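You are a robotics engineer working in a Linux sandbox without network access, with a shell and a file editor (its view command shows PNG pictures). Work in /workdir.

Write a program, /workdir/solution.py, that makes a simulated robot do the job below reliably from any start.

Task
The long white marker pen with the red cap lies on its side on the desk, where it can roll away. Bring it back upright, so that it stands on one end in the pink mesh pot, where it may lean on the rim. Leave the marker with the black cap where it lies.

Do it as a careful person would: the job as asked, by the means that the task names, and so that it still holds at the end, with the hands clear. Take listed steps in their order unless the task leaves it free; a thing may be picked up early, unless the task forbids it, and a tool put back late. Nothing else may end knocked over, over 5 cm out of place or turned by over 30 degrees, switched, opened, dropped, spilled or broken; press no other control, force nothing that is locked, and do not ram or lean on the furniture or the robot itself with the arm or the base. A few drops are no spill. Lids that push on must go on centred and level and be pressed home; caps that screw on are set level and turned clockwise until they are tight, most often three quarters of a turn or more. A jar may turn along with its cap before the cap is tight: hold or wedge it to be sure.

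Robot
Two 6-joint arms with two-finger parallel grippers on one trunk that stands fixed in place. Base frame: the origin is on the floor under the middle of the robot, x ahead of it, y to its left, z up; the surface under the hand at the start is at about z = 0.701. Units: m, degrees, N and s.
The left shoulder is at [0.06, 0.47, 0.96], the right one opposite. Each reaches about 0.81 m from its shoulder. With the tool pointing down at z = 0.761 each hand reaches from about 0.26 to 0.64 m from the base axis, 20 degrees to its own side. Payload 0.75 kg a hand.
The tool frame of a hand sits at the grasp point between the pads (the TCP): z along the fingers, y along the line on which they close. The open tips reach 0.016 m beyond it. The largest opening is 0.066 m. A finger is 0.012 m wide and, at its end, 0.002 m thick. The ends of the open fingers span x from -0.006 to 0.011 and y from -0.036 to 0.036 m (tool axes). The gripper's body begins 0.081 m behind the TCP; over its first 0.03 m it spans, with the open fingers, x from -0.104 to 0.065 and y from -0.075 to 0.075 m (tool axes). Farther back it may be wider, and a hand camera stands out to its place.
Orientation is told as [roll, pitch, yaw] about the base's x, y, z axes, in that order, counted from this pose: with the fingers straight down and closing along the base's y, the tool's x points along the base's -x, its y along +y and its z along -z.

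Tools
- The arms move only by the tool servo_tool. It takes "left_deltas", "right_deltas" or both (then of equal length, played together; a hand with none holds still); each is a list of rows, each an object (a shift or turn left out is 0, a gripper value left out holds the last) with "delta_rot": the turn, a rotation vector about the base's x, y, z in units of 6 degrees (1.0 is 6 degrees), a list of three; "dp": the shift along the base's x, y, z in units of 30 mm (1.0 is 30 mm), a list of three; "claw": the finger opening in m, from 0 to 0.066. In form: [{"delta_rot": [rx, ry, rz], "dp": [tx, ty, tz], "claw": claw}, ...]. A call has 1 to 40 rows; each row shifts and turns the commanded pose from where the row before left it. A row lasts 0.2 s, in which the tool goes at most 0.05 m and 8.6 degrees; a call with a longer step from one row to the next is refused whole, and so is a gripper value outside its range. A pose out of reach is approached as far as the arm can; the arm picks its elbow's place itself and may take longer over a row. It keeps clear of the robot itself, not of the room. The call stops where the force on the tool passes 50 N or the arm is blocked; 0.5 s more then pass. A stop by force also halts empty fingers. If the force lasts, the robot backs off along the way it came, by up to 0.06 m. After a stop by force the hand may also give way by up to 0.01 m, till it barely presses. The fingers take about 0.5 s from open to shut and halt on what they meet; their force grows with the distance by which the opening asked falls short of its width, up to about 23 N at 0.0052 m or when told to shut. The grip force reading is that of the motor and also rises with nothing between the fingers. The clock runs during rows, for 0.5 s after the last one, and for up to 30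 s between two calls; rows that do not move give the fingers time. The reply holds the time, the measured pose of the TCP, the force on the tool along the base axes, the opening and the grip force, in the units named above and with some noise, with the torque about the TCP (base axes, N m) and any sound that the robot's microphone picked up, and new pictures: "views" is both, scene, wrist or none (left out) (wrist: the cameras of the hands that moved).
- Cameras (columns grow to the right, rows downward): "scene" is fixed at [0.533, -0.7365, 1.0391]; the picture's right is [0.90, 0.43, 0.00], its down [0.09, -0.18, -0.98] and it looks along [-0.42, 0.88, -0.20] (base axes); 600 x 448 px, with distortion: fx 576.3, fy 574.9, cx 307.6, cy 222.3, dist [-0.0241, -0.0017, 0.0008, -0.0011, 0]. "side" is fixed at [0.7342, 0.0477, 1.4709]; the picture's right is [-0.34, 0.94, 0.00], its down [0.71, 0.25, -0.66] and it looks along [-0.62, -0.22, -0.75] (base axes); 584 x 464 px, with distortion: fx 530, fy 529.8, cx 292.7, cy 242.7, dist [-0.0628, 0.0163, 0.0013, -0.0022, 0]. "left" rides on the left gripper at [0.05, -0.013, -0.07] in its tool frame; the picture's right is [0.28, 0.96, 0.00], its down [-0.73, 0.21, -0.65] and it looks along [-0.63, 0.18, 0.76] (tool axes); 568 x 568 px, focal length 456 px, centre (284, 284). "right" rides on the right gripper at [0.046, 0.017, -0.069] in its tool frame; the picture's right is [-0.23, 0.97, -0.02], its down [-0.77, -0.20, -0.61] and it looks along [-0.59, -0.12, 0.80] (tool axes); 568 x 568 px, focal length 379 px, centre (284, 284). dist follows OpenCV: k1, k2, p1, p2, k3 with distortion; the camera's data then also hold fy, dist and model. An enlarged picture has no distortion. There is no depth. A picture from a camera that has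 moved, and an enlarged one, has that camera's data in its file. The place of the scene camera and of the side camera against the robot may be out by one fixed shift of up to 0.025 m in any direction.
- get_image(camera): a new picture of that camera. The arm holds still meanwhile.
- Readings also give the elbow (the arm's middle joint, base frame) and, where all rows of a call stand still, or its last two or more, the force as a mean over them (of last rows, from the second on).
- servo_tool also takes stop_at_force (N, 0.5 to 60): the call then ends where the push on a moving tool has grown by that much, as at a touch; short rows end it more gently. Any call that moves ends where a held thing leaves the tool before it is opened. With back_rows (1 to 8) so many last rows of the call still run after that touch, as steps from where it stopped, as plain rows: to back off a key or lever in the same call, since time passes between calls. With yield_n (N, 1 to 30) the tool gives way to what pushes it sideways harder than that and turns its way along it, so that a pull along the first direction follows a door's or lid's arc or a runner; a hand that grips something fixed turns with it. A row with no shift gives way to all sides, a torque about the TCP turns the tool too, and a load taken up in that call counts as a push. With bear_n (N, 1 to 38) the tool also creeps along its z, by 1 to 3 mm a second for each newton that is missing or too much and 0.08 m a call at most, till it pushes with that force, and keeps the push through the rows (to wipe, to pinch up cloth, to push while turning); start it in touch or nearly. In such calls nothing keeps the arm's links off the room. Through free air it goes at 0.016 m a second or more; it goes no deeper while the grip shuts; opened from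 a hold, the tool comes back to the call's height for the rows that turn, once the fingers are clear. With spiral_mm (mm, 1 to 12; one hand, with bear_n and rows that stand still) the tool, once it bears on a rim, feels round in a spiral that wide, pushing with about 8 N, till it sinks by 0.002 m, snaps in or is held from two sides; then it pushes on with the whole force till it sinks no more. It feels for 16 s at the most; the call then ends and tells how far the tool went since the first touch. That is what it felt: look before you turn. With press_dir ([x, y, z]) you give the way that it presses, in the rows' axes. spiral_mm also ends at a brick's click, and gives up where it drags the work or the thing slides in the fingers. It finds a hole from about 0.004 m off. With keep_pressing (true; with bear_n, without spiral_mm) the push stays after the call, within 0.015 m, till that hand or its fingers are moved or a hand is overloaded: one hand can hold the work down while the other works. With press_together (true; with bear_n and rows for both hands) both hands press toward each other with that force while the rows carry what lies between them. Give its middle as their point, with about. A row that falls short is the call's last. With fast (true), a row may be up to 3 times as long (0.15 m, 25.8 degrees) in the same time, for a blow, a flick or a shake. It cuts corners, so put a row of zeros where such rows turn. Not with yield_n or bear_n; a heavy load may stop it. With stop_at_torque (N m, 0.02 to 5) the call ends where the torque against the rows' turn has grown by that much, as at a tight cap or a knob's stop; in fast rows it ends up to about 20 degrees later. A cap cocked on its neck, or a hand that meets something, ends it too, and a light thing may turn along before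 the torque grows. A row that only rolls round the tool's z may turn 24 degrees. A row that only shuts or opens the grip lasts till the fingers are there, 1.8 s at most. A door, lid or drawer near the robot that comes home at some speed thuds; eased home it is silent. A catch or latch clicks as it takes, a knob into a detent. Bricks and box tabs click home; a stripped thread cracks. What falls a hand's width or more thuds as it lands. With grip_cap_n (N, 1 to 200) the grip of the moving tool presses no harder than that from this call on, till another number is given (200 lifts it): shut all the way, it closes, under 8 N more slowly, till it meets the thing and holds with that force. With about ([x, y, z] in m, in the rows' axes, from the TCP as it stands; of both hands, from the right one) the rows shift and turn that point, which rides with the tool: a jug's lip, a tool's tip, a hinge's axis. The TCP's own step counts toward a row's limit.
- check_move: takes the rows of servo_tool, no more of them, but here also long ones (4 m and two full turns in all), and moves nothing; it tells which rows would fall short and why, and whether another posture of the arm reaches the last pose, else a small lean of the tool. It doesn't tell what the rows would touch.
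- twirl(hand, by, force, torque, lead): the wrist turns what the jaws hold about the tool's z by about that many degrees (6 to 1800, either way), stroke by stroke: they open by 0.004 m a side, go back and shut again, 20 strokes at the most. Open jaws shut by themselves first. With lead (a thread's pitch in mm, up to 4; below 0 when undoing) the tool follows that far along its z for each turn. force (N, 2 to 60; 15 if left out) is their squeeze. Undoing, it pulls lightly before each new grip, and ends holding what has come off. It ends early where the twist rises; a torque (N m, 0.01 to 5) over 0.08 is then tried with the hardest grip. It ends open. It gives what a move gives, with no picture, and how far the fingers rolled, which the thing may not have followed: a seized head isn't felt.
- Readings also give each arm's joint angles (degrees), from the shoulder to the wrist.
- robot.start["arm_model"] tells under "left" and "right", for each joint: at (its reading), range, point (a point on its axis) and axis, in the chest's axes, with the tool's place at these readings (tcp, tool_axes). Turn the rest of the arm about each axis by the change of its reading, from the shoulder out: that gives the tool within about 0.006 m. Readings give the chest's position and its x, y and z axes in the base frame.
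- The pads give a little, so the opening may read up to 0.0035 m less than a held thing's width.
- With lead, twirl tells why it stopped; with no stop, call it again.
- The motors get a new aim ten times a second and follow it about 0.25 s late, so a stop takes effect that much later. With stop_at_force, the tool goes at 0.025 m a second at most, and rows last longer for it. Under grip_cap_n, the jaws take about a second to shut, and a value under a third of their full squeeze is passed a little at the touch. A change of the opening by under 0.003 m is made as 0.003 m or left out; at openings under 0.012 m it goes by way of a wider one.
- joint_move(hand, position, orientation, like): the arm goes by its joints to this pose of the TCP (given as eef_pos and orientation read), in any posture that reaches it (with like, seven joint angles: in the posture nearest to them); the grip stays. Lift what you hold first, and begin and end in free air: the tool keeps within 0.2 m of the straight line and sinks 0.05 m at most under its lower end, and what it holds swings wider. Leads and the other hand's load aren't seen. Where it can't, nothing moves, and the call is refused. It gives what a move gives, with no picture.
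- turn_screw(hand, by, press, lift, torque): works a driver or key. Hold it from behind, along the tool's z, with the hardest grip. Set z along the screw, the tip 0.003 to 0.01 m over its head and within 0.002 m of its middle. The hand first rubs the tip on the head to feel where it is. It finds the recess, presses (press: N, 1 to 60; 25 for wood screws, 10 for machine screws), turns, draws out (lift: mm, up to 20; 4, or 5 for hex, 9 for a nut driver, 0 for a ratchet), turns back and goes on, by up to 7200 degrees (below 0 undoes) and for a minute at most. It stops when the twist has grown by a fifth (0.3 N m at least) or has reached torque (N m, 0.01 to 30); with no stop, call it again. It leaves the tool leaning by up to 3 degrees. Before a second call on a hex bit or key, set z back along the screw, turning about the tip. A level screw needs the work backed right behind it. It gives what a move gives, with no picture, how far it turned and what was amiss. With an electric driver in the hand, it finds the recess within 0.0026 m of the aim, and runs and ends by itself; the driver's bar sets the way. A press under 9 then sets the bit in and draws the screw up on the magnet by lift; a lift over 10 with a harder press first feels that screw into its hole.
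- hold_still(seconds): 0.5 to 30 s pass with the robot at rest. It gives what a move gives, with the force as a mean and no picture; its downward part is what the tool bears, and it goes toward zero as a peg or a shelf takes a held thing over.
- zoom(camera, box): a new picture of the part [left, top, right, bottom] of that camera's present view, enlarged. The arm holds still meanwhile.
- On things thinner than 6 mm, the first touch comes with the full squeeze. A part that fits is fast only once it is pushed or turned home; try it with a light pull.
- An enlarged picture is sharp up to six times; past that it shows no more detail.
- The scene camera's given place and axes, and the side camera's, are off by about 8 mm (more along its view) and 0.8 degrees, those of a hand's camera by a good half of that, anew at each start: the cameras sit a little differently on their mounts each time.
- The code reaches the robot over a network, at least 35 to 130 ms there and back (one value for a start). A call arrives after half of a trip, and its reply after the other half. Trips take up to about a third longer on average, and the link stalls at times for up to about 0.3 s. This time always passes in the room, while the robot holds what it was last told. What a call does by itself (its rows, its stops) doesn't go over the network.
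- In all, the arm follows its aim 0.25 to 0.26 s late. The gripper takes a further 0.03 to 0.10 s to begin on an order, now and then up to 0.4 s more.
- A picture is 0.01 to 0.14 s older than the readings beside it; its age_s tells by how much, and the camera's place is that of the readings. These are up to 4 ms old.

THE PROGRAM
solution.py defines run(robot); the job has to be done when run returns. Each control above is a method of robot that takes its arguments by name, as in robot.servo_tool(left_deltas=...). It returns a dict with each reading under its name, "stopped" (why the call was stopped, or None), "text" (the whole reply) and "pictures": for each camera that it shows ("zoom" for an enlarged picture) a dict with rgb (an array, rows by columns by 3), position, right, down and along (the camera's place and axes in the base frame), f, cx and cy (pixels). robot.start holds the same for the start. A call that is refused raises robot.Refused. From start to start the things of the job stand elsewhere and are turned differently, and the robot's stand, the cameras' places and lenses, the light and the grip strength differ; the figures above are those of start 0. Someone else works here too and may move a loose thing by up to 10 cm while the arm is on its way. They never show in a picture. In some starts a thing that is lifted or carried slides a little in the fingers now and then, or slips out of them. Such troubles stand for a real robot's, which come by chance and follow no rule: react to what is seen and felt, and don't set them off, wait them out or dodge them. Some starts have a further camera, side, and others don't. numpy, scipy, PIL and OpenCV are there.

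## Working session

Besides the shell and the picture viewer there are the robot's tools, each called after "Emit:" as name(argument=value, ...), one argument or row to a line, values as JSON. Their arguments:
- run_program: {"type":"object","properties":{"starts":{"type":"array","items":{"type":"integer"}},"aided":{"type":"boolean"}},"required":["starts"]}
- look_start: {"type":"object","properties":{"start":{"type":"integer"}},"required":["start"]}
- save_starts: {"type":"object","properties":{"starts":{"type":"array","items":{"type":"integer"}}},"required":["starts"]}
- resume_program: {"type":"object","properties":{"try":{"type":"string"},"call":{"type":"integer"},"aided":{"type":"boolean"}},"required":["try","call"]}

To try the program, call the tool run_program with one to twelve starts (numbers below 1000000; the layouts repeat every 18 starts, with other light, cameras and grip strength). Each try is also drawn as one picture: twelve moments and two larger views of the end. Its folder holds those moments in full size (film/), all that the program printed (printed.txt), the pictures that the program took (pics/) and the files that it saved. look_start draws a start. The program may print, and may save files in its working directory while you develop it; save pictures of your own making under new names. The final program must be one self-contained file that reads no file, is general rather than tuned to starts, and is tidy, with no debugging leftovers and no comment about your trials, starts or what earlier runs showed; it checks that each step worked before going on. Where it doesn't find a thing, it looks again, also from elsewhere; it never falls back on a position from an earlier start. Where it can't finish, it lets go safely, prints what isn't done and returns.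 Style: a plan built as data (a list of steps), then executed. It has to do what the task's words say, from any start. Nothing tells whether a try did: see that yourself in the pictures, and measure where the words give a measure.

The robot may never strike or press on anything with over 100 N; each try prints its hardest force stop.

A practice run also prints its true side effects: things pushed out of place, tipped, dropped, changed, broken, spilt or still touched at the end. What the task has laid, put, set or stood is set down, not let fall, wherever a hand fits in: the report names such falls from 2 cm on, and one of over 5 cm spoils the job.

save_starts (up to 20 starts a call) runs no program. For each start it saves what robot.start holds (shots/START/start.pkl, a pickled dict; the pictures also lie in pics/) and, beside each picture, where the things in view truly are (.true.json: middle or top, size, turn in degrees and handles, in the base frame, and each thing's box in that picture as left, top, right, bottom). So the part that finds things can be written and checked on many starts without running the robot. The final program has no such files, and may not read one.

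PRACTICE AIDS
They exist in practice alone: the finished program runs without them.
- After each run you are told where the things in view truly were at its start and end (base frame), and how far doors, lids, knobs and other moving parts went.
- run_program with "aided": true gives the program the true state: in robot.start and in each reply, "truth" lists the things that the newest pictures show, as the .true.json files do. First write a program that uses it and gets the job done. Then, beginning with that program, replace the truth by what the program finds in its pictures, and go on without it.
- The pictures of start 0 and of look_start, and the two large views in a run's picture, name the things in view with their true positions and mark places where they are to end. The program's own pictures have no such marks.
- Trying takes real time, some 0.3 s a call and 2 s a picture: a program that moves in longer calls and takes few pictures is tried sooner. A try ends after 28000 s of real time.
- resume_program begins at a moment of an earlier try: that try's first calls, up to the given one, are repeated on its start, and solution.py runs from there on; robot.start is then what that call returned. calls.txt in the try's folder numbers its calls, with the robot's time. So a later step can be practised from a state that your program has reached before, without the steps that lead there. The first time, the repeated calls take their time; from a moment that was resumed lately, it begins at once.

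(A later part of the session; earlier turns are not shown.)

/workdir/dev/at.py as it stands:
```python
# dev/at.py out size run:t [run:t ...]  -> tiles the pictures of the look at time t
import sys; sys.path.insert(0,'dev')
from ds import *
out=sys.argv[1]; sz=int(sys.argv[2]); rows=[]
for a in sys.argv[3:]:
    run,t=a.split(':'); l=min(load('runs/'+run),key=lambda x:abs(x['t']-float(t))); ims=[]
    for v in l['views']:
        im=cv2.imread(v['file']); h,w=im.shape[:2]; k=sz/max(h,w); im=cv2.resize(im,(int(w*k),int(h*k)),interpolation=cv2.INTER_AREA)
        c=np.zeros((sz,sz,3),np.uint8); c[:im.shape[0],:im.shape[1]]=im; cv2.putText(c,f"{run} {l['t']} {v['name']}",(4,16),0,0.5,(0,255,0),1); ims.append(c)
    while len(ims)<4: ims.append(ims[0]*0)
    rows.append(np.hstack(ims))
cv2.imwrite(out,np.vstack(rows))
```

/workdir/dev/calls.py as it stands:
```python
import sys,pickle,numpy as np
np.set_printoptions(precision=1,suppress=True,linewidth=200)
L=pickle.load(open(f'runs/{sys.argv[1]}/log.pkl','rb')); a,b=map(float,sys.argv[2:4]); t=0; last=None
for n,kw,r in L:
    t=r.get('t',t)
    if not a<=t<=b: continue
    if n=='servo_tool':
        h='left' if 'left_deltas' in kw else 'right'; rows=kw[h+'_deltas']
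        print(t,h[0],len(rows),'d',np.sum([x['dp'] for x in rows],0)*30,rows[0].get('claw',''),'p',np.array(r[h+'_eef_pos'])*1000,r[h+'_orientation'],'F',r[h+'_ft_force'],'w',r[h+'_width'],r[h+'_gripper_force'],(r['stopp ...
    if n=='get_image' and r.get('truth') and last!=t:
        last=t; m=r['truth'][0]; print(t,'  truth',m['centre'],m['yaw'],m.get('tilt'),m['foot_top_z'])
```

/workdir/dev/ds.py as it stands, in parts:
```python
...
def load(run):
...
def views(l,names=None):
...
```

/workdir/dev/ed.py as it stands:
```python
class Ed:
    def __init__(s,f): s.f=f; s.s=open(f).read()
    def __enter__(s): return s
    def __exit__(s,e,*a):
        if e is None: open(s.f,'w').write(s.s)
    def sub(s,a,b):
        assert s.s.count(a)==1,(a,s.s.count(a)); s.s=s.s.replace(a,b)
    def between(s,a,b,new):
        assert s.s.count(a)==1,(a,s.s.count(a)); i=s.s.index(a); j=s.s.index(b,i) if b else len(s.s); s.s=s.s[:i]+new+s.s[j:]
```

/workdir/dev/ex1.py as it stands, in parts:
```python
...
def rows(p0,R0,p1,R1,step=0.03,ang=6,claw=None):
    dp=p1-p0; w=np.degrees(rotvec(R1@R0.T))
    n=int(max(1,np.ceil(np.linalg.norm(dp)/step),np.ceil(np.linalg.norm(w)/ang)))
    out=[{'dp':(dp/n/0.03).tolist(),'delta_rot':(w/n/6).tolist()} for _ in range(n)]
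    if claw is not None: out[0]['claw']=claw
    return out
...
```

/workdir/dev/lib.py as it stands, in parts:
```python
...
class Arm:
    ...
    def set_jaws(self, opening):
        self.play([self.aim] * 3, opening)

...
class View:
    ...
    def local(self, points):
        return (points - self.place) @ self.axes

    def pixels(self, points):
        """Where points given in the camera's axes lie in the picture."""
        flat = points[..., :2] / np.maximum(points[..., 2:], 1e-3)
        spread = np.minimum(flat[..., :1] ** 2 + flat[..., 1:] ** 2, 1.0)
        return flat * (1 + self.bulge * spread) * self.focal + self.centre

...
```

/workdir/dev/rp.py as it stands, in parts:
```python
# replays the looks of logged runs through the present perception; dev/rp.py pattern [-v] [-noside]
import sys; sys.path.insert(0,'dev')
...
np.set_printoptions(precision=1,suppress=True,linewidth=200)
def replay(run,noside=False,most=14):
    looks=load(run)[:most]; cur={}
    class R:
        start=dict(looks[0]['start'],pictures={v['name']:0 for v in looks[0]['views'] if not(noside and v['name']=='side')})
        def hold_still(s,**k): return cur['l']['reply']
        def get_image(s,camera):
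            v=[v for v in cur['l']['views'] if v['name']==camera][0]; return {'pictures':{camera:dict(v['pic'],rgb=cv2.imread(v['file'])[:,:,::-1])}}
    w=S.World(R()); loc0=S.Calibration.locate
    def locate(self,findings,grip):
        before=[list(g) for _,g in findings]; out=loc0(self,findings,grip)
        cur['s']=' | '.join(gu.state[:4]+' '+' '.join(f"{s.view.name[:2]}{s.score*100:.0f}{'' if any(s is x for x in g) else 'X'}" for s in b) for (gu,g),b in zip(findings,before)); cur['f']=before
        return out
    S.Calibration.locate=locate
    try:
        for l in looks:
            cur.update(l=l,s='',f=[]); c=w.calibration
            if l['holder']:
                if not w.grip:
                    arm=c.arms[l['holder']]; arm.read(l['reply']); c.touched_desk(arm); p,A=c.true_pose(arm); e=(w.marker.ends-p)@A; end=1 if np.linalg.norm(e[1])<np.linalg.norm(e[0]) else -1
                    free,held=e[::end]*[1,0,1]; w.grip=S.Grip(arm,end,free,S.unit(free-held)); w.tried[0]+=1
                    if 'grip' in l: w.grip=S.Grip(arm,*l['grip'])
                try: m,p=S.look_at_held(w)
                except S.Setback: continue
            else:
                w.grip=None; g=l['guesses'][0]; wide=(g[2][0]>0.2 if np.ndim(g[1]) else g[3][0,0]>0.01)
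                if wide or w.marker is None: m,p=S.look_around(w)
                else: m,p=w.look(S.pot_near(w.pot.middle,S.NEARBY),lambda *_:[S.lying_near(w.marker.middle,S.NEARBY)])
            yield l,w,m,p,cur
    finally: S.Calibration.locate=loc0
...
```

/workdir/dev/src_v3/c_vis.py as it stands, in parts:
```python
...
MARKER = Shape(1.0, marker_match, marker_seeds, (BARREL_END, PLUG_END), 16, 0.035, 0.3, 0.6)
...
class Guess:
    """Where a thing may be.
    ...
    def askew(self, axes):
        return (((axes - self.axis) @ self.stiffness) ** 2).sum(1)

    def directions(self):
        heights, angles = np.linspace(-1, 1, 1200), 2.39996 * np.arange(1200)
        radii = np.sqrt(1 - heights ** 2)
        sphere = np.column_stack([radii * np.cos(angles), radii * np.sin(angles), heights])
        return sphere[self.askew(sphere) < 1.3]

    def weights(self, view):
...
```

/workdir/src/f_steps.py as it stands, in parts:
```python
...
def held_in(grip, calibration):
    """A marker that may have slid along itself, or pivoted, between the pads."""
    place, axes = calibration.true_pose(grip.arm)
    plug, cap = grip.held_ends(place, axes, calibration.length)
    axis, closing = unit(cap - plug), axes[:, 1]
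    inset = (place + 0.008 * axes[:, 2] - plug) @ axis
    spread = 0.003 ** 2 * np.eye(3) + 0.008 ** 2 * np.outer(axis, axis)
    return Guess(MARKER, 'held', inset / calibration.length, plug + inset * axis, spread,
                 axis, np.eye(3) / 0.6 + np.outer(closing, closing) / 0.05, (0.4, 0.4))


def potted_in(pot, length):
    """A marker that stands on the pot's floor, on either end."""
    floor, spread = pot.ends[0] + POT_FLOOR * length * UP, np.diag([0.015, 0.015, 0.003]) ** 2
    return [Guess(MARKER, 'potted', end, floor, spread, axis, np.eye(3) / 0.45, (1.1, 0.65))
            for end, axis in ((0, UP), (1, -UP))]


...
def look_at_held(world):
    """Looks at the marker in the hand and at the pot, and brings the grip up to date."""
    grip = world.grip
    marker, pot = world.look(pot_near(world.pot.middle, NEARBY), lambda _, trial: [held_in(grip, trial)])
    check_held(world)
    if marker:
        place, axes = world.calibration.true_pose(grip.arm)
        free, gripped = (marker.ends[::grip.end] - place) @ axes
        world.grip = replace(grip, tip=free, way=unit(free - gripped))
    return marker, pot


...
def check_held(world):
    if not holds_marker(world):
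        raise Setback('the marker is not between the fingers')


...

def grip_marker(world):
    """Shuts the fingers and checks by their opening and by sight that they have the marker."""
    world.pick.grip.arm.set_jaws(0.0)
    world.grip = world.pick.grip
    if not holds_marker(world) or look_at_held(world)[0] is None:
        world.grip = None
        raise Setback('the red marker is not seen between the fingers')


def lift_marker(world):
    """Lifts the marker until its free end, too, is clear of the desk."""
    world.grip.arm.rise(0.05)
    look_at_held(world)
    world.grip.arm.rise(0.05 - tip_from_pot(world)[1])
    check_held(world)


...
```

```bash
cd /workdir && python3 dev/at.py /tmp/a.png 450 018_start50:184.9 018_start50:195.4; dev/T 018_start50 | cut -c1-130 | tail -22; python3 dev/calls.py 018_start50 185 196
```

```text
  look t335.4 lyin si47 le33 ri83 | stan sc45 si55 le47 dL0.9 dz-0.2 m[-0.8 -2.5 -1.3] p[-1.5 -6.5  0.1]
  look t345.9 stan sc45 si55 le41 dL0.8 dz-0.5 p[-1.7 -6.6 -0.2]
Setback - grip it: the red marker is not seen between the fingers
 step lift the right hand clear 345.9 
  look t358.4 lyin si75 le67 | stan sc46 si52 ri55 dL1.4 dz-1.3 m[-2.3 -2.9 -2.4] p[-1.3 -7.2 -0.8]
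 PLAN right end1 roll0.0 way[0.9 0.  0.5] tip[92.9  0.  63. ] cost2.9 steps9 cpu0.1
  look t370.5 lyin si76 le32 ri65 | stan sc44 si54 le49 dL1.2 dz-0.7 m[-2.1 -4.7 -1.9] p[-1.5 -8.1 -0.3]
  look t376.0 lyin si55 le33 ri42 | stan sc45 si54 le44 dL1.0 dz-0.7 m[-0.9 -5.  -1.9] p[-1.6 -8.  -0.3]
  look t385.7 held si43X ri41 | stan sc44 si54 le43 dL0.6 dz-0.2 m[ -1.8 -10.3 -35.7] p[-1.5 -7.8  0. ]
 step lift it 385.7 tip[ 40.4  -4.1 116.2] lean68 w0.0152 pot[379.3 -65.1]
  look t390.3 held sc42 le30 ri41 | stan sc44 si54 le52 dL0.4 dz-0.2 m[ -3.1  -9.3 -36.9] p[-1.5 -7.4 -0.1]
 step carry the marker upright over the pot 394.1 tip[ 39.1  -6.5 119. ] lean71 w0.0152 pot[373.3  55.9]
 step dip it into the pot 397.4 tip[ 39.1  -6.5 119. ] lean71 w0.0152 pot[  8.6 150. ]
  look t398.6 held sc55 si63 le64 | stan sc43 si53 le52 dL0.3 dz-0.0 m[-1.9 -5.1  1.8] p[-1.4 -6.3  0.1]
  look t403.6 held sc42 si64 | stan sc44 si53 le52 dL0.5 dz-1.0 m[ 0.3 -6.4  5.7] p[-0.9 -5.9 -0.9]
  look t407.9 held sc41 si60 | stan sc42 si50 le46 dL0.6 dz-1.0 m[ 0.3 -6.5  5.2] p[-1.  -6.2 -0.8]
  look t412.2 held si63 | stan sc43 si49 le37 dL0.7 dz-1.3 m[ 1.9 -7.3  8.2] p[-2.3 -5.8 -1. ]
 step lower it to the floor of the pot 412.2 tip[96.7 -4.5 63.8] lean30 w0.0152 pot[ 3.6 75.2]
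  look t420.9 held si48 | stan sc35 si43 ri26 dL0.9 dz1.6 m[-1.6 -9.1  4.8] p[ 0.3 -6.4  2. ]
 step let go and lift the hand clear 420.9 tip[96.2 -7.8 64. ] lean30 w0.0152 pot[8.3 6.8]
  look t434.1 pott sc47 si55 ri56 | stan sc43 si48 ri54 dL1.1 dz-0.5 m[-1.5 -7.5  0.6] p[-0.2 -7.1 -0.2]
Done: the red marker stands in the pot.
187.6 r 1 d [  5.1  -0.1 -16.3]  p [340.   68.5 760. ] [1.1, -30.4, 87.9] F [-4.8, -5.7, 5.3] w 0.046 0.1 
188.5 r 1 d [  1.2  -2.4 -13.8]  p [340.5  64.4 744. ] [1.9, -29.9, 87.2] F [-9.9, -15.7, 7.1] w 0.046 0.0 
189.3 r 1 d [ 0.  0. -3.]  p [340.9  64.3 741.3] [2.0, -29.9, 87.2] F [-10.7, -15.9, 7.3] w 0.046 0.1 
190.2 r 1 d [ 0.  0. -3.]  p [341.4  65.  738.6] [1.8, -30.1, 87.2] F [-8.0, -10.9, 7.3] w 0.046 0.1 
191.1 r 1 d [ 0.  0. -3.]  p [340.9  64.5 735.2] [1.9, -29.9, 87.2] F [-11.7, -15.5, 8.7] w 0.046 0.0 
191.9 r 1 d [ 0.  0. -3.]  p [341.8  65.1 735.3] [1.8, -30.1, 87.4] F [-10.6, -19.3, 12.0] w 0.0462 1.0 
192.8 r 1 d [0. 0. 7.]  p [341.8  65.  735.2] [2.0, -30.1, 87.0] F [-10.3, -12.9, 6.8] w 0.0462 0.4 
194.3 r 3 d [0. 0. 0.] 0.0 p [342.   64.7 735. ] [1.7, -30.0, 87.3] F [-5.3, -8.0, 5.7] w 0.0154 22.2 
195.4   truth [0.342, 0.115, 0.726] -90.0 90 [0.716, 0.736]
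```

View /tmp/a.png

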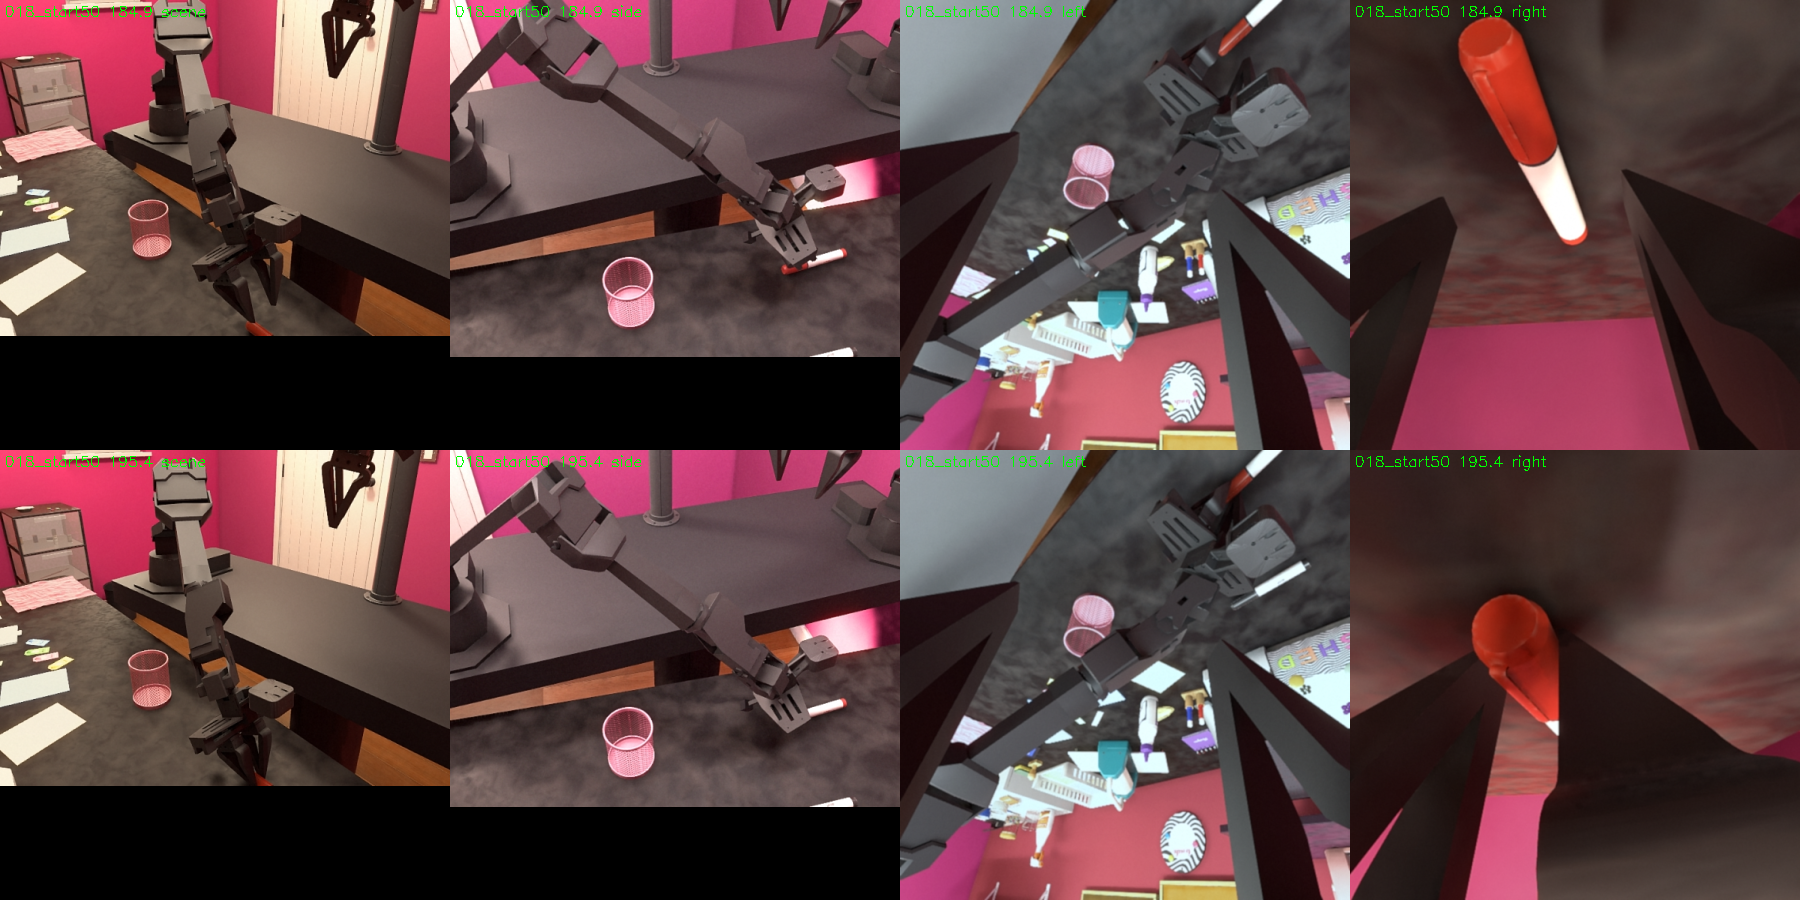

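```bash
cd /workdir && cat > dev/ov.py <<'EOF'
# dev/ov.py out size run:t ... : pictures with the located marker drawn in
import sys; sys.path.insert(0,'dev')
from ds import *
out=sys.argv[1]; sz=int(sys.argv[2]); rows=[]
for a in sys.argv[3:]:
    run,t=a.split(':'); l=min(load('runs/'+run),key=lambda x:abs(x['t']-float(t))); ims=[]
    for v,d in zip(views(l),l['views']):
        v.place,v.axes=d['after']; im=np.ascontiguousarray(v.raw[:,:,::-1])
        if l['marker'] is not None:
            p=v.pixels(v.local(l['marker'])).astype(int); cv2.line(im,p[0].tolist(),p[1].tolist(),(0,255,0),1); cv2.circle(im,p[1].tolist(),4,(0,255,0),1)
        h,w=im.shape[:2]; k=sz/max(h,w); im=cv2.resize(im,(int(w*k),int(h*k)),interpolation=cv2.INTER_AREA)
        c=np.zeros((sz,sz,3),np.uint8); c[:im.shape[0],:im.shape[1]]=im; cv2.putText(c,f"{run} {l['t']} {v.name}",(4,16),0,0.5,(0,255,0),1); ims.append(c)
    while len(ims)<4: ims.append(ims[0]*0)
    rows.append(np.hstack(ims))
cv2.imwrite(out,np.vstack(rows))
EOF
python3 dev/ov.py /tmp/a.png 420 018_start50:385.7 018_start50:403.6
```

```text
(no output)
```

View /tmp/a.png

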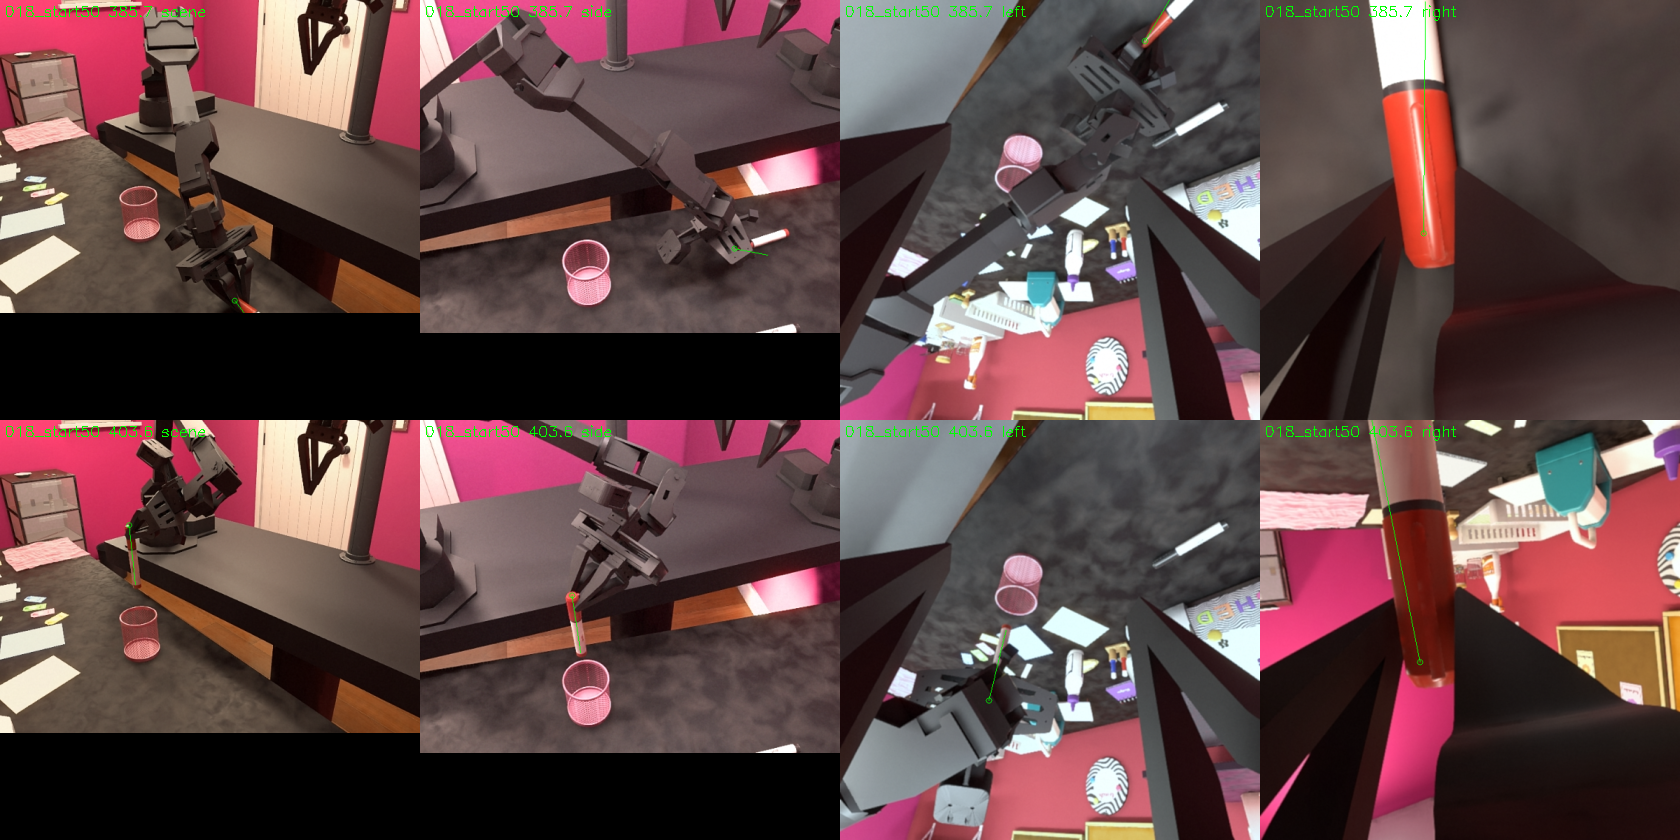

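```bash
cd /workdir && PYTHONPATH=dev python3 - <<'EOF'
from ed import Ed
with Ed('src/c_vis.py') as e:
    e.sub('''        return sphere[self.askew(sphere) < 1.3]
''','''        askew = self.askew(sphere)
        return sphere[askew <= max(askew.min(), 1.3)]
''')
with Ed('src/f_steps.py') as e:
    e.sub('"""A marker that may have slid along itself, or pivoted, between the pads."""','"""A marker that may have slid along itself between the pads or, on better evidence, pivoted."""')
    e.between("    return Guess(MARKER, 'held',","def potted_in",'''    return [Guess(MARKER, 'held', inset / calibration.length, plug + inset * axis, spread,
                  axis, np.eye(3) / pivot + np.outer(closing, closing) / 0.06, (needs, needs))
            for pivot, needs in ((0.09, 0.4), (0.6, 1.0))]


''')
    e.sub("lambda _, trial: [held_in(grip, trial)])","lambda _, trial: held_in(grip, trial))")
    e.between("def grip_marker(world):","def lift_marker",'''def grip_marker(world):
    """Shuts the fingers and checks by their opening that they have the marker."""
    world.pick.grip.arm.set_jaws(0.0)
    world.grip = world.pick.grip
    check_held(world)


''')
with Ed('dev/rp.py') as e:
    e.sub("def replay(run,noside=False,most=14):","def replay(run,noside=False,most=60):")
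EOF
dev/build.sh final; export OMP_NUM_THREADS=1 OPENBLAS_NUM_THREADS=1
(timeout 560 python3 dev/rp.py 'runs/018_*' > /tmp/r1.txt 2>&1 &  timeout 560 python3 dev/rp.py 'runs/01[24]_*' > /tmp/r2.txt 2>&1; wait); cat /tmp/r1.txt; echo; cat /tmp/r2.txt
```

```text
47:179 potted stan sc49 si48 le50 ri55 None
50:195 flat stan sc45 si54 le42 None
50:232 flat stan sc45 si54 le42 None
50:269 flat stan sc45 si54 le41 None
50:308 flat stan sc45 si55 le41 None
50:346 flat stan sc45 si55 le41 None
50:376 lying stan sc45 si54 le45 None
50:434 potted stan sc42 si49 ri54 None
56:198 potted stan sc43 si49 le44 ri50 None
65:226 potted stan sc49 si50 le49 ri55 None
lying 56 rms [1.  2.3 1.2] mean [-0.4  1.6 -1. ]
flat 32 rms [1.6 3.2 2.7] mean [-0.5  2.1 -2.1]
up 15 rms [1.6 1.1 4.6] mean [ 1.2 -0.6  3.5]
inpot 4 rms [1.  1.6 2.2] mean [ 0.7 -1.5  2. ]

19:30 flat held sc73 ri59 | stan sc47 le43 [-8.8  9.3  0.3]
19:33 flat held sc72 ri62 | stan sc45 le28 [-9.6 11.1  1.3]
19:70 potted stan sc44 le40 ri54 None
23:90 potted stan sc38 le48 ri46 None
24:65 potted stan sc45 le43 ri56 None
25:98 potted stan sc51 le41 ri55 None
26:104 potted stan sc47 le50 ri47 None
27:5 lying lyin sc68 le64 ri45 | stan sc45 ri44 [  3.2 -16.3   1.1]
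27:14 lying lyin sc69 le72 ri74 | stan sc47 [  4.4 -11.7   0.7]
27:19 lying lyin sc68 le51 ri70 | stan sc47 [  4.7 -11.1   0.6]
27:29 flat held sc53 le47 ri32 | stan sc47 [  4.6 -10.   -0.8]
27:126 potted stan sc42 ri47 None
28:96 potted stan sc43 le38 ri53 None
29:66 potted stan sc41 le46 ri49 None
30:71 potted stan sc44 le34 ri56 None
31:71 potted stan sc46 le51 ri54 None
34:14 lying lyin sc72 le76 ri78 None
34:29 flat held sc61 le76 ri65 None
34:56 inpot held ri53 None
34:68 potted stan sc41 le37 ri52 None
34:74 potted stan sc41 le50 ri25 None
34:83 potted stan sc41 ri51 None
34:90 potted stan sc41 ri41 None
34:98 potted  None
34:104 potted stan sc41 le37 ri52 None
35:18 lying lyin sc66 le71 ri78 None
35:31 flat held sc55 le61 ri68 None
35:73 potted stan sc38 le52 ri47 None
38:80 potted stan sc42 le35 ri58 None
39:59 lying lyin le74 | stan sc44 le33 ri57 [-11.4  -1.2   0.4]
39:125 potted stan sc42 le33 ri53 None
40:70 potted stan sc40 le49 ri53 None
41:39 up held sc62 ri47 | stan sc54 ri58 [ 6.5 11.  -5.4]
41:69 potted stan sc52 le46 ri50 None
42:70 potted stan sc51 le51 ri53 None
43:60 inpot held ri55 | stan ri52 [-6.4 -7.4  5.9]
43:72 potted stan sc31 le35 ri57 None
lying 70 rms [3.1 4.8 0.9] mean [ 0.2 -0.3 -0.3]
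flat 41 rms [3.4 4.6 1.4] mean [ 0.3  1.  -0.3]
up 59 rms [2.5 4.1 2.8] mean [0.6 1.  0.4]
inpot 18 rms [2.7 3.2 2.5] mean [-0.1 -0.7  0.1]
```

```bash
cd /workdir && sed -i 's/w.tried\[0\]+=1/w.tried[0]+=1; w.pick=True/' dev/rp.py; export OMP_NUM_THREADS=1 OPENBLAS_NUM_THREADS=1
(timeout 560 python3 dev/rp.py 'runs/01[48]_*' -v > /tmp/r1.txt 2>&1 &  timeout 560 python3 dev/rp.py 'runs/012_*' -v > /tmp/r2.txt 2>&1; wait); cat /tmp/r1.txt /tmp/r2.txt | grep "potted\|50:3[89]"; awk 'length>120{print FILENAME": "FNR": "length}' solution.py; md5sum solution.py
```

```text
38:80 potted pott sc46 ri55 | stan sc42 le35 ri58 [-2.  -0.6  1.2]
39:125 potted pott sc45 ri61 | stan sc42 le33 ri53 [-2.7 -4.2  3.3]
40:70 potted pott sc53 le60 ri58 | stan sc40 le49 ri53 [ 0.3 -2.3 -0.6]
41:69 potted pott sc45 ri40 | stan sc52 le46 ri50 [ 0.9 -1.  -1.7]
42:70 potted pott sc64 le62 ri59 | stan sc51 le51 ri53 [ 0.2 -1.4 -0.2]
43:72 potted pott sc44 le54 ri60 | stan sc31 le35 ri57 [-3.  -1.6  0.4]
47:179 potted pott sc65 si57 le43 ri62 | stan sc49 si48 le50 ri55 [ 0.5  0.7 -1.3]
50:386 flat held si41 ri32 | stan sc44 si55 le43 [ 1.4  2.1 -2.4]
50:390 flat held sc43 si32 le31 ri32 | stan sc44 si54 le52 [ 1.5  1.1 -3.8]
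50:399 up held sc56 si63 le65 ri31 | stan sc44 si53 le52 [-0.3  1.   2.8]
50:434 potted pott sc47 si56 ri56 | stan sc42 si49 ri54 [-1.5 -0.3  1.3]
56:198 potted pott sc47 si36 le54 ri60 | stan sc43 si49 le44 ri50 [-0.1  0.9 -0.3]
65:226 potted pott sc66 si59 le50 ri67 | stan sc49 si50 le49 ri55 [ 0.6 -0.2  0.1]
potted 10 rms [1.5 1.8 1.4] mean [-0.7 -1.   0.2]
19:70 potted pott sc64 le54 ri68 | stan sc44 le40 ri54 [-0.9  1.3 -1.3]
23:90 potted pott sc61 le58 ri63 | stan sc38 le48 ri46 [-1.1 -2.3 -0.1]
24:65 potted pott sc34 le54 ri68 | stan sc45 le43 ri56 [ 0.8  0.3 -0.4]
25:98 potted pott sc52 le53 ri61 | stan sc51 le41 ri55 [-1.1  0.5 -2.2]
26:104 potted pott sc45 le64 ri54 | stan sc47 le50 ri47 [0.6 0.7 0.8]
27:126 potted pott sc58 ri48 | stan sc42 ri47 [-0.4  0.4  0.3]
28:96 potted pott sc63 le59 ri62 | stan sc43 le38 ri53 [-0.4 -1.   0.2]
29:66 potted pott sc39 le40 ri44 | stan sc41 le46 ri49 [ 0.7 -0.4 -0.5]
30:71 potted pott sc64 ri63 | stan sc44 le34 ri56 [ 0.7 -1.2  0.2]
31:71 potted pott sc63 le56 ri66 | stan sc46 le51 ri54 [-0.1  0.4 -0.9]
34:68 potted stan sc41 le37 ri52 None
34:74 potted pott sc40 le51 | stan sc41 le50 ri25 [ 2.8 -4.8  1.6]
34:83 potted pott sc40 ri49 | stan sc41 ri51 [4.5 2.3 2.6]
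34:90 potted stan sc41 ri41 None
34:98 potted  None
34:104 potted pott sc40 ri58 | stan sc41 le37 ri52 [ 1.4  2.  -1.6]
35:73 potted pott sc38 le59 ri64 | stan sc38 le52 ri47 [ 0.2 -0.9  0. ]
potted 14 rms [1.6 1.8 1.2] mean [ 0.6 -0.2 -0.1]
8c36c327d11f3d7dc8822090ed3a203c  solution.py
```

```bash
cd /workdir && rm -rf dev/src_v4 && cp -r src dev/src_v4 && cmp solution.py dev/final.py && grep -c "harness\|truth\|pickle" solution.py
```

```text
0
```

Emit:
run_program(
  starts=[216,217,218,219,220,221,222,223,224,225,226,227],
)

```text
start 216: the program ran to its end; ended at 101 s after 99 calls; force stops 0; side effects: none; picture: runs/019_start216/film.png
truly, at the start (base frame, m): marker pen middle [0.36, 0.074, 0.709], turned -124.0 degrees; pen pot middle [0.286, -0.215, 0.745], turned 150.0 degrees; plotter unload button middle [0.511, -0.321, 0.774], slid to -0.0 (shut 0.0, open 0.002); plotter power button middle [0.529, -0.303, 0.774], slid to -0.0 (shut 0.0, open 0.002); plotter start button middle [0.505, -0.297, 0.756], slid to -0.0 (shut 0.0, open 0.002); blue plotter pen middle [0.473, -0.41, 0.746], turned -141.0 degrees; red plotter pen middle [0.495, -0.392, 0.746], turned -141.0 degrees; cream mount board blank middle [0.365, -0.35, 0.701], turned -115.0 degrees; plotter pen stand middle [0.484, -0.401, 0.719], turned -141.0 degrees; marker pen middle [0.5, -0.074, 0.709], turned -129.0 degrees; blue mount board blank middle [0.274, -0.456, 0.701], turned -142.0 degrees; star gift tag middle [0.155, -0.419, 0.701], turned -130.0 degrees; big sticker maker feed flap middle [0.834, -0.279, 1.059], turned to 0.0 degrees (shut 0.0, open 90.0)
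truly, at the end (base frame, m): marker pen middle [0.281, -0.216, 0.765], turned 116.0 degrees; pen pot middle [0.286, -0.215, 0.745], turned 150.0 degrees; cream mount board blank middle [0.365, -0.35, 0.701], turned -115.0 degrees; star gift tag middle [0.155, -0.419, 0.701], turned -130.0 degrees; plotter unload button middle [0.511, -0.321, 0.774], slid to -0.0 (shut 0.0, open 0.002); blue mount board blank middle [0.274, -0.456, 0.701], turned -142.0 degrees; plotter start button middle [0.505, -0.297, 0.756], slid to -0.0 (shut 0.0, open 0.002); blue plotter pen middle [0.473, -0.41, 0.746], turned -141.0 degrees; plotter power button middle [0.529, -0.303, 0.774], slid to -0.0 (shut 0.0, open 0.002); red plotter pen middle [0.495, -0.392, 0.746], turned -141.0 degrees; heart gift tag middle [0.126, -0.491, 0.701], turned -100.0 degrees; plotter pen stand middle [0.484, -0.401, 0.719], turned -141.0 degrees
truly, parts that move: plotter unload button slides from 0 (shut) to 2 (open) mm: -0 at the start, -0 to -0 on the way, -0 at the end; plotter power button slides from 0 (shut) to 2 (open) mm: -0 at the start, -0 to -0 on the way, -0 at the end; plotter start button slides from 0 (shut) to 2 (open) mm: -0 at the start, -0 to -0 on the way, -0 at the end; big sticker maker feed flap turns from 0 (shut) to 90 (open) degrees: 0 at the start, 0 to 0 on the way, 0 at the end; plotter front door turns from 0 (shut) to 106 (open) degrees: -0 at the start, -0 to -0 on the way, -0 at the end
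Setback - lower the fingers around it: the marker is not where the plan had it
Done: the red marker stands in the pot.

start 217: the program ran to its end; ended at 125 s after 132 calls; force stops 0; side effects: none; picture: runs/019_start217/film.png
truly, at the start (base frame, m): marker pen middle [0.285, 0.158, 0.809], turned -54.0 degrees; pen pot middle [0.453, -0.162, 0.85], turned 36.0 degrees; marker pen middle [0.554, 0.149, 0.809], turned -88.0 degrees
truly, at the end (base frame, m): marker pen middle [0.451, -0.163, 0.874], turned -26.0 degrees; pen pot middle [0.453, -0.162, 0.85], turned 36.0 degrees
truly, parts that move: plotter start button slides from 0 (shut) to 2 (open) mm: -0 at the start, -0 to -0 on the way, -0 at the end; plotter power button slides from 0 (shut) to 2 (open) mm: -0 at the start, -0 to -0 on the way, -0 at the end; plotter unload button slides from 0 (shut) to 2 (open) mm: -0 at the start, -0 to -0 on the way, -0 at the end
Done: the red marker stands in the pot.

start 218: the program ran to its end; ended at 111 s after 117 calls; force stops 0; side effects: none; picture: runs/019_start218/film.png
truly, at the start (base frame, m): marker pen middle [0.338, 0.164, 0.715], turned -107.0 degrees; pen pot middle [0.383, -0.061, 0.756], turned 74.0 degrees; cream mount board blank middle [0.516, -0.156, 0.707], turned -53.0 degrees; marker pen middle [0.495, 0.108, 0.715], turned -86.0 degrees; glue stick middle [0.581, 0.311, 0.752], turned 34.0 degrees; plotter front door middle [0.67, 0.264, 0.809], turned to -0.0 degrees (shut 0.0, open 106.0); plotter start button middle [0.653, -0.055, 0.762], slid to -0.0 (shut 0.0, open 0.002); plotter unload button middle [0.674, -0.069, 0.781], slid to -0.0 (shut 0.0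, open 0.002); plotter power button middle [0.675, -0.042, 0.781], slid to -0.0 (shut 0.0, open 0.002); red plotter pen middle [0.696, -0.13, 0.753], turned -98.0 degrees; blue plotter pen middle [0.692, -0.158, 0.753], turned -98.0 degrees; plotter top lid middle [0.769, 0.262, 0.867], turned to -0.0 degrees (shut 0.0, open 100.0); craft plotter middle [0.741, 0.232, 0.791], turned -91.0 degrees; plotter pen stand middle [0.694, -0.144, 0.725], turned -98.0 degrees
truly, at the end (base frame, m): marker pen middle [0.387, -0.068, 0.779], turned 27.0 degrees; pen pot middle [0.388, -0.069, 0.756], turned 73.0 degrees; star gift tag middle [0.48, -0.411, 0.707], turned -99.0 degrees; glue stick middle [0.581, 0.311, 0.752], turned 34.0 degrees; cream mount board blank middle [0.516, -0.156, 0.707], turned -53.0 degrees
truly, parts that move: plotter front door turns from 0 (shut) to 106 (open) degrees: -0 at the start, -0 to -0 on the way, -0 at the end; plotter start button slides from 0 (shut) to 2 (open) mm: -0 at the start, -0 to -0 on the way, -0 at the end; plotter unload button slides from 0 (shut) to 2 (open) mm: -0 at the start, -0 to -0 on the way, -0 at the end; plotter power button slides from 0 (shut) to 2 (open) mm: -0 at the start, -0 to -0 on the way, -0 at the end; plotter top lid turns from 0 (shut) to 100 (open) degrees: -0 at the start, -0 to -0 on the way, -0 at the end
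Setback - lift it: the marker is not between the fingers
Done: the red marker stands in the pot.

start 219: the program ran to its end; ended at 73 s after 76 calls; force stops 0; side effects: none; picture: runs/019_start219/film.png
truly, at the start (base frame, m): marker pen middle [0.383, 0.014, 0.723], turned 153.0 degrees; pen pot middle [0.38, -0.163, 0.763], turned 161.0 degrees; marker pen middle [0.541, 0.082, 0.723], turned -94.0 degrees; glue bottle middle [0.624, 0.248, 0.796], turned 134.0 degrees; blue mount board blank middle [0.517, -0.348, 0.714], turned -109.0 degrees; star gift tag middle [0.454, -0.452, 0.714], turned -94.0 degrees; cream mount board blank middle [0.57, -0.194, 0.714], turned -114.0 degrees; plotter start button middle [0.673, -0.1, 0.769], slid to -0.0 (shut 0.0, open 0.002)
truly, at the end (base frame, m): marker pen middle [0.378, -0.157, 0.785], turned -90.0 degrees; pen pot middle [0.38, -0.163, 0.763], turned 161.0 degrees; star gift tag middle [0.454, -0.452, 0.714], turned -94.0 degrees; blue mount board blank middle [0.517, -0.348, 0.714], turned -109.0 degrees
truly, parts that move: plotter start button slides from 0 (shut) to 2 (open) mm: -0 at the start, -0 to -0 on the way, -0 at the end; plotter power button slides from 0 (shut) to 2 (open) mm: -0 at the start, -0 to -0 on the way, -0 at the end; plotter unload button slides from 0 (shut) to 2 (open) mm: -0 at the start, -0 to -0 on the way, -0 at the end; plotter front door turns from 0 (shut) to 106 (open) degrees: -0 at the start, -0 to -0 on the way, -0 at the end
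Done: the red marker stands in the pot.

start 220: the program ran to its end; ended at 89 s after 99 calls; force stops 0; side effects: none; picture: runs/019_start220/film.png
truly, at the start (base frame, m): marker pen middle [0.451, 0.259, 0.816], turned -46.0 degrees; pen pot middle [0.486, -0.006, 0.862], turned 162.0 degrees; glue stick middle [0.585, 0.34, 0.854], turned 64.0 degrees; marker pen middle [0.548, 0.125, 0.816], turned -90.0 degrees; cream mount board blank middle [0.539, -0.217, 0.807], turned -136.0 degrees
truly, at the end (base frame, m): marker pen middle [0.487, -0.006, 0.888], turned -22.0 degrees; pen pot middle [0.485, -0.006, 0.862], turned 162.0 degrees; glue stick middle [0.585, 0.34, 0.854], turned 64.0 degrees
truly, parts that move: plotter front door turns from 0 (shut) to 106 (open) degrees: -0 at the start, -0 to -0 on the way, -0 at the end; plotter top lid turns from 0 (shut) to 100 (open) degrees: -0 at the start, -0 to -0 on the way, -0 at the end; plotter start button slides from 0 (shut) to 2 (open) mm: -0 at the start, -0 to -0 on the way, -0 at the end; plotter power button slides from 0 (shut) to 2 (open) mm: -0 at the start, -0 to -0 on the way, -0 at the end; plotter unload button slides from 0 (shut) to 2 (open) mm: -0 at the start, -0 to -0 on the way, -0 at the end
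Setback - lower the fingers around it: the marker is not where the plan had it
Done: the red marker stands in the pot.

start 221: the program ran to its end; ended at 94 s after 100 calls; force stops 0; side effects: none; picture: runs/019_start221/film.png
truly, at the start (base frame, m): marker pen middle [0.365, 0.273, 0.714], turned -129.0 degrees; pen pot middle [0.528, -0.017, 0.749], turned 152.0 degrees; glue bottle middle [0.556, 0.405, 0.788], turned 89.0 degrees; cream mount board blank middle [0.55, -0.133, 0.706], turned -56.0 degrees; marker pen middle [0.539, 0.184, 0.714], turned -83.0 degrees; plotter front door middle [0.706, 0.346, 0.808], turned to -0.0 degrees (shut 0.0, open 106.0)
truly, at the end (base frame, m): marker pen middle [0.528, -0.019, 0.769], turned -57.0 degrees; pen pot middle [0.529, -0.018, 0.749], turned 152.0 degrees; glue bottle middle [0.556, 0.405, 0.788], turned 89.0 degrees; marker pen middle [0.539, 0.184, 0.714], turned -83.0 degrees
truly, parts that move: plotter front door turns from 0 (shut) to 106 (open) degrees: -0 at the start, -0 to -0 on the way, -0 at the end; plotter start button slides from 0 (shut) to 2 (open) mm: -0 at the start, -0 to -0 on the way, -0 at the end; plotter power button slides from 0 (shut) to 2 (open) mm: -0 at the start, -0 to -0 on the way, -0 at the end; plotter unload button slides from 0 (shut) to 2 (open) mm: -0 at the start, -0 to -0 on the way, -0 at the end; plotter top lid turns from 0 (shut) to 100 (open) degrees: -0 at the start, -0 to -0 on the way, -0 at the end
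Setback - lower the fingers around it: the marker is not where the plan had it
Done: the red marker stands in the pot.

start 222: the program ran to its end; ended at 112 s after 110 calls; force stops 0; side effects: none; picture: runs/019_start222/film.png
truly, at the start (base frame, m): marker pen middle [0.335, 0.065, 0.728], turned 94.0 degrees; pen pot middle [0.424, -0.069, 0.769], turned -82.0 degrees; marker pen middle [0.55, 0.046, 0.728], turned -96.0 degrees; glue bottle middle [0.656, 0.203, 0.804], turned -14.0 degrees; cream mount board blank middle [0.536, -0.237, 0.72], turned -109.0 degrees; plotter start button middle [0.677, -0.147, 0.776], slid to -0.0 (shut 0.0, open 0.002); plotter unload button middle [0.696, -0.164, 0.795], slid to -0.0 (shut 0.0, open 0.002); plotter power button middle [0.702, -0.138, 0.795], slid to -0.0 (shut 0.0, open 0.002)
truly, at the end (base frame, m): marker pen middle [0.422, -0.066, 0.792], turned -59.0 degrees; pen pot middle [0.424, -0.069, 0.769], turned -82.0 degrees; star gift tag middle [0.432, -0.493, 0.72], turned -39.0 degrees; cream mount board blank middle [0.536, -0.237, 0.72], turned -109.0 degrees; blue mount board blank middle [0.522, -0.409, 0.72], turned -63.0 degrees
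truly, parts that move: plotter start button slides from 0 (shut) to 2 (open) mm: -0 at the start, -0 to -0 on the way, -0 at the end; plotter unload button slides from 0 (shut) to 2 (open) mm: -0 at the start, -0 to -0 on the way, -0 at the end; plotter power button slides from 0 (shut) to 2 (open) mm: -0 at the start, -0 to -0 on the way, -0 at the end; plotter front door turns from 0 (shut) to 106 (open) degrees: -0 at the start, -0 to -0 on the way, -0 at the end
Setback - carry the marker upright over the pot: stopped in row 6 (left hand): the held thing left the tool; the commanded pose is now the measured one
Done: the red marker stands in the pot.

start 223: the program ran to its end; ended at 147 s after 148 calls; force stops 0; side effects: none; picture: runs/019_start223/film.png
truly, at the start (base frame, m): marker pen middle [0.451, 0.141, 0.697], turned -65.0 degrees; pen pot middle [0.405, -0.013, 0.732], turned -103.0 degrees; marker pen middle [0.516, 0.12, 0.697], turned -89.0 degrees; cream mount board blank middle [0.536, -0.165, 0.69], turned -98.0 degrees; glue bottle middle [0.45, 0.513, 0.77], turned 88.0 degrees; plotter start button middle [0.659, -0.048, 0.743], slid to -0.0 (shut 0.0, open 0.002); plotter unload button middle [0.68, -0.063, 0.761], slid to -0.0 (shut 0.0, open 0.002); plotter front door middle [0.695, 0.261, 0.789], turned to -0.0 degrees (shut 0.0, open 106.0); plotter power button middle [0.682, -0.037, 0.761], slid to -0.0 (shut 0.0, open 0.002); red plotter pen middle [0.692, -0.132, 0.734], turned -44.0 degrees
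truly, at the end (base frame, m): marker pen middle [0.405, -0.011, 0.752], turned -140.0 degrees; pen pot middle [0.405, -0.013, 0.732], turned -103.0 degrees; glue bottle middle [0.45, 0.513, 0.77], turned 88.0 degrees; star gift tag middle [0.499, -0.419, 0.69], turned -47.0 degrees
truly, parts that move: plotter start button slides from 0 (shut) to 2 (open) mm: -0 at the start, -0 to -0 on the way, -0 at the end; plotter unload button slides from 0 (shut) to 2 (open) mm: -0 at the start, -0 to -0 on the way, -0 at the end; plotter front door turns from 0 (shut) to 106 (open) degrees: -0 at the start, -0 to -0 on the way, -0 at the end; plotter power button slides from 0 (shut) to 2 (open) mm: -0 at the start, -0 to -0 on the way, -0 at the end; plotter top lid turns from 0 (shut) to 100 (open) degrees: -0 at the start, -0 to -0 on the way, -0 at the end
Setback - lower the fingers around it: the marker is not where the plan had it
Done: the red marker stands in the pot.

start 224: the program ran to its end; ended at 73 s after 75 calls; force stops 0; side effects: none; picture: runs/019_start224/film.png
truly, at the start (base frame, m): marker pen middle [0.354, 0.033, 0.798], turned -116.0 degrees; pen pot middle [0.474, -0.1, 0.841], turned 145.0 degrees; marker pen middle [0.548, 0.143, 0.798], turned -87.0 degrees
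truly, at the end (base frame, m): marker pen middle [0.475, -0.102, 0.864], turned -19.0 degrees; pen pot middle [0.474, -0.1, 0.841], turned 145.0 degrees
truly, parts that move: plotter start button slides from 0 (shut) to 2 (open) mm: -0 at the start, -0 to -0 on the way, -0 at the end; plotter unload button slides from 0 (shut) to 2 (open) mm: -0 at the start, -0 to -0 on the way, -0 at the end; plotter power button slides from 0 (shut) to 2 (open) mm: -0 at the start, -0 to -0 on the way, -0 at the end
Done: the red marker stands in the pot.

start 225: the program ran to its end; ended at 136 s after 139 calls; force stops 0; side effects: none; picture: runs/019_start225/film.png
truly, at the start (base frame, m): marker pen middle [0.518, 0.188, 0.812], turned -178.0 degrees; pen pot middle [0.42, -0.277, 0.853], turned 53.0 degrees; marker pen middle [0.58, 0.03, 0.812], turned -93.0 degrees; cream mount board blank middle [0.616, -0.289, 0.804], turned -63.0 degrees
truly, at the end (base frame, m): marker pen middle [0.419, -0.278, 0.875], turned 59.0 degrees; pen pot middle [0.42, -0.277, 0.853], turned 53.0 degrees
truly, parts that move: plotter front door turns from 0 (shut) to 106 (open) degrees: -0 at the start, -0 to -0 on the way, -0 at the end; plotter top lid turns from 0 (shut) to 100 (open) degrees: -0 at the start, -0 to -0 on the way, -0 at the end; plotter start button slides from 0 (shut) to 2 (open) mm: -0 at the start, -0 to -0 on the way, -0 at the end; plotter power button slides from 0 (shut) to 2 (open) mm: -0 at the start, -0 to -0 on the way, -0 at the end; plotter unload button slides from 0 (shut) to 2 (open) mm: -0 at the start, -0 to -0 on the way, -0 at the end
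Done: the red marker stands in the pot.

start 226: the program ran to its end; ended at 101 s after 106 calls; force stops 0; side effects: none; picture: runs/019_start226/film.png
truly, at the start (base frame, m): marker pen middle [0.367, 0.098, 0.808], turned 37.0 degrees; pen pot middle [0.449, -0.118, 0.848], turned -38.0 degrees; marker pen middle [0.557, 0.084, 0.808], turned -92.0 degrees; cream mount board blank middle [0.541, -0.233, 0.799], turned -147.0 degrees
truly, at the end (base frame, m): marker pen middle [0.45, -0.119, 0.871], turned 77.0 degrees; pen pot middle [0.449, -0.118, 0.848], turned -38.0 degrees; cream mount board blank middle [0.541, -0.233, 0.799], turned -147.0 degrees
truly, parts that move: plotter front door turns from 0 (shut) to 106 (open) degrees: -0 at the start, -0 to -0 on the way, -0 at the end; plotter start button slides from 0 (shut) to 2 (open) mm: -0 at the start, -0 to -0 on the way, -0 at the end; plotter power button slides from 0 (shut) to 2 (open) mm: -0 at the start, -0 to -0 on the way, -0 at the end; plotter unload button slides from 0 (shut) to 2 (open) mm: -0 at the start, -0 to -0 on the way, -0 at the end; plotter top lid turns from 0 (shut) to 100 (open) degrees: -0 at the start, -0 to -0 on the way, -0 at the end
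Setback - lower the fingers around it: the marker is not where the plan had it
Done: the red marker stands in the pot.

start 227: the program ran to its end; ended at 94 s after 98 calls; force stops 0; side effects: none; picture: runs/019_start227/film.png
truly, at the start (base frame, m): marker pen middle [0.312, 0.043, 0.728], turned -88.0 degrees; pen pot middle [0.406, -0.066, 0.767], turned 82.0 degrees; cream mount board blank middle [0.487, -0.19, 0.72], turned -136.0 degrees; glue stick middle [0.631, -0.267, 0.764], turned 172.0 degrees; plotter unload button middle [0.651, -0.11, 0.794], slid to -0.0 (shut 0.0, open 0.002); plotter start button middle [0.63, -0.094, 0.776], slid to -0.0 (shut 0.0, open 0.002); blue mount board blank middle [0.545, -0.352, 0.72], turned -92.0 degrees; blue plotter pen middle [0.662, -0.202, 0.766], turned -95.0 degrees; star gift tag middle [0.485, -0.422, 0.72], turned -108.0 degrees; red plotter pen middle [0.665, -0.173, 0.766], turned -95.0 degrees; marker pen middle [0.485, 0.082, 0.728], turned -90.0 degrees
truly, at the end (base frame, m): marker pen middle [0.403, -0.068, 0.789], turned -26.0 degrees; pen pot middle [0.406, -0.066, 0.767], turned 82.0 degrees; cream mount board blank middle [0.487, -0.19, 0.72], turned -136.0 degrees; star gift tag middle [0.485, -0.422, 0.72], turned -108.0 degrees; heart gift tag middle [0.452, -0.499, 0.72], turned -74.0 degrees
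truly, parts that move: plotter unload button slides from 0 (shut) to 2 (open) mm: -0 at the start, -0 to -0 on the way, -0 at the end; plotter start button slides from 0 (shut) to 2 (open) mm: -0 at the start, -0 to -0 on the way, -0 at the end; plotter front door turns from 0 (shut) to 106 (open) degrees: -0 at the start, -0 to -0 on the way, -0 at the end; plotter power button slides from 0 (shut) to 2 (open) mm: -0 at the start, -0 to -0 on the way, -0 at the end
Setback - lower the fingers around it: the marker is not where the plan had it
Done: the red marker stands in the pot.
```

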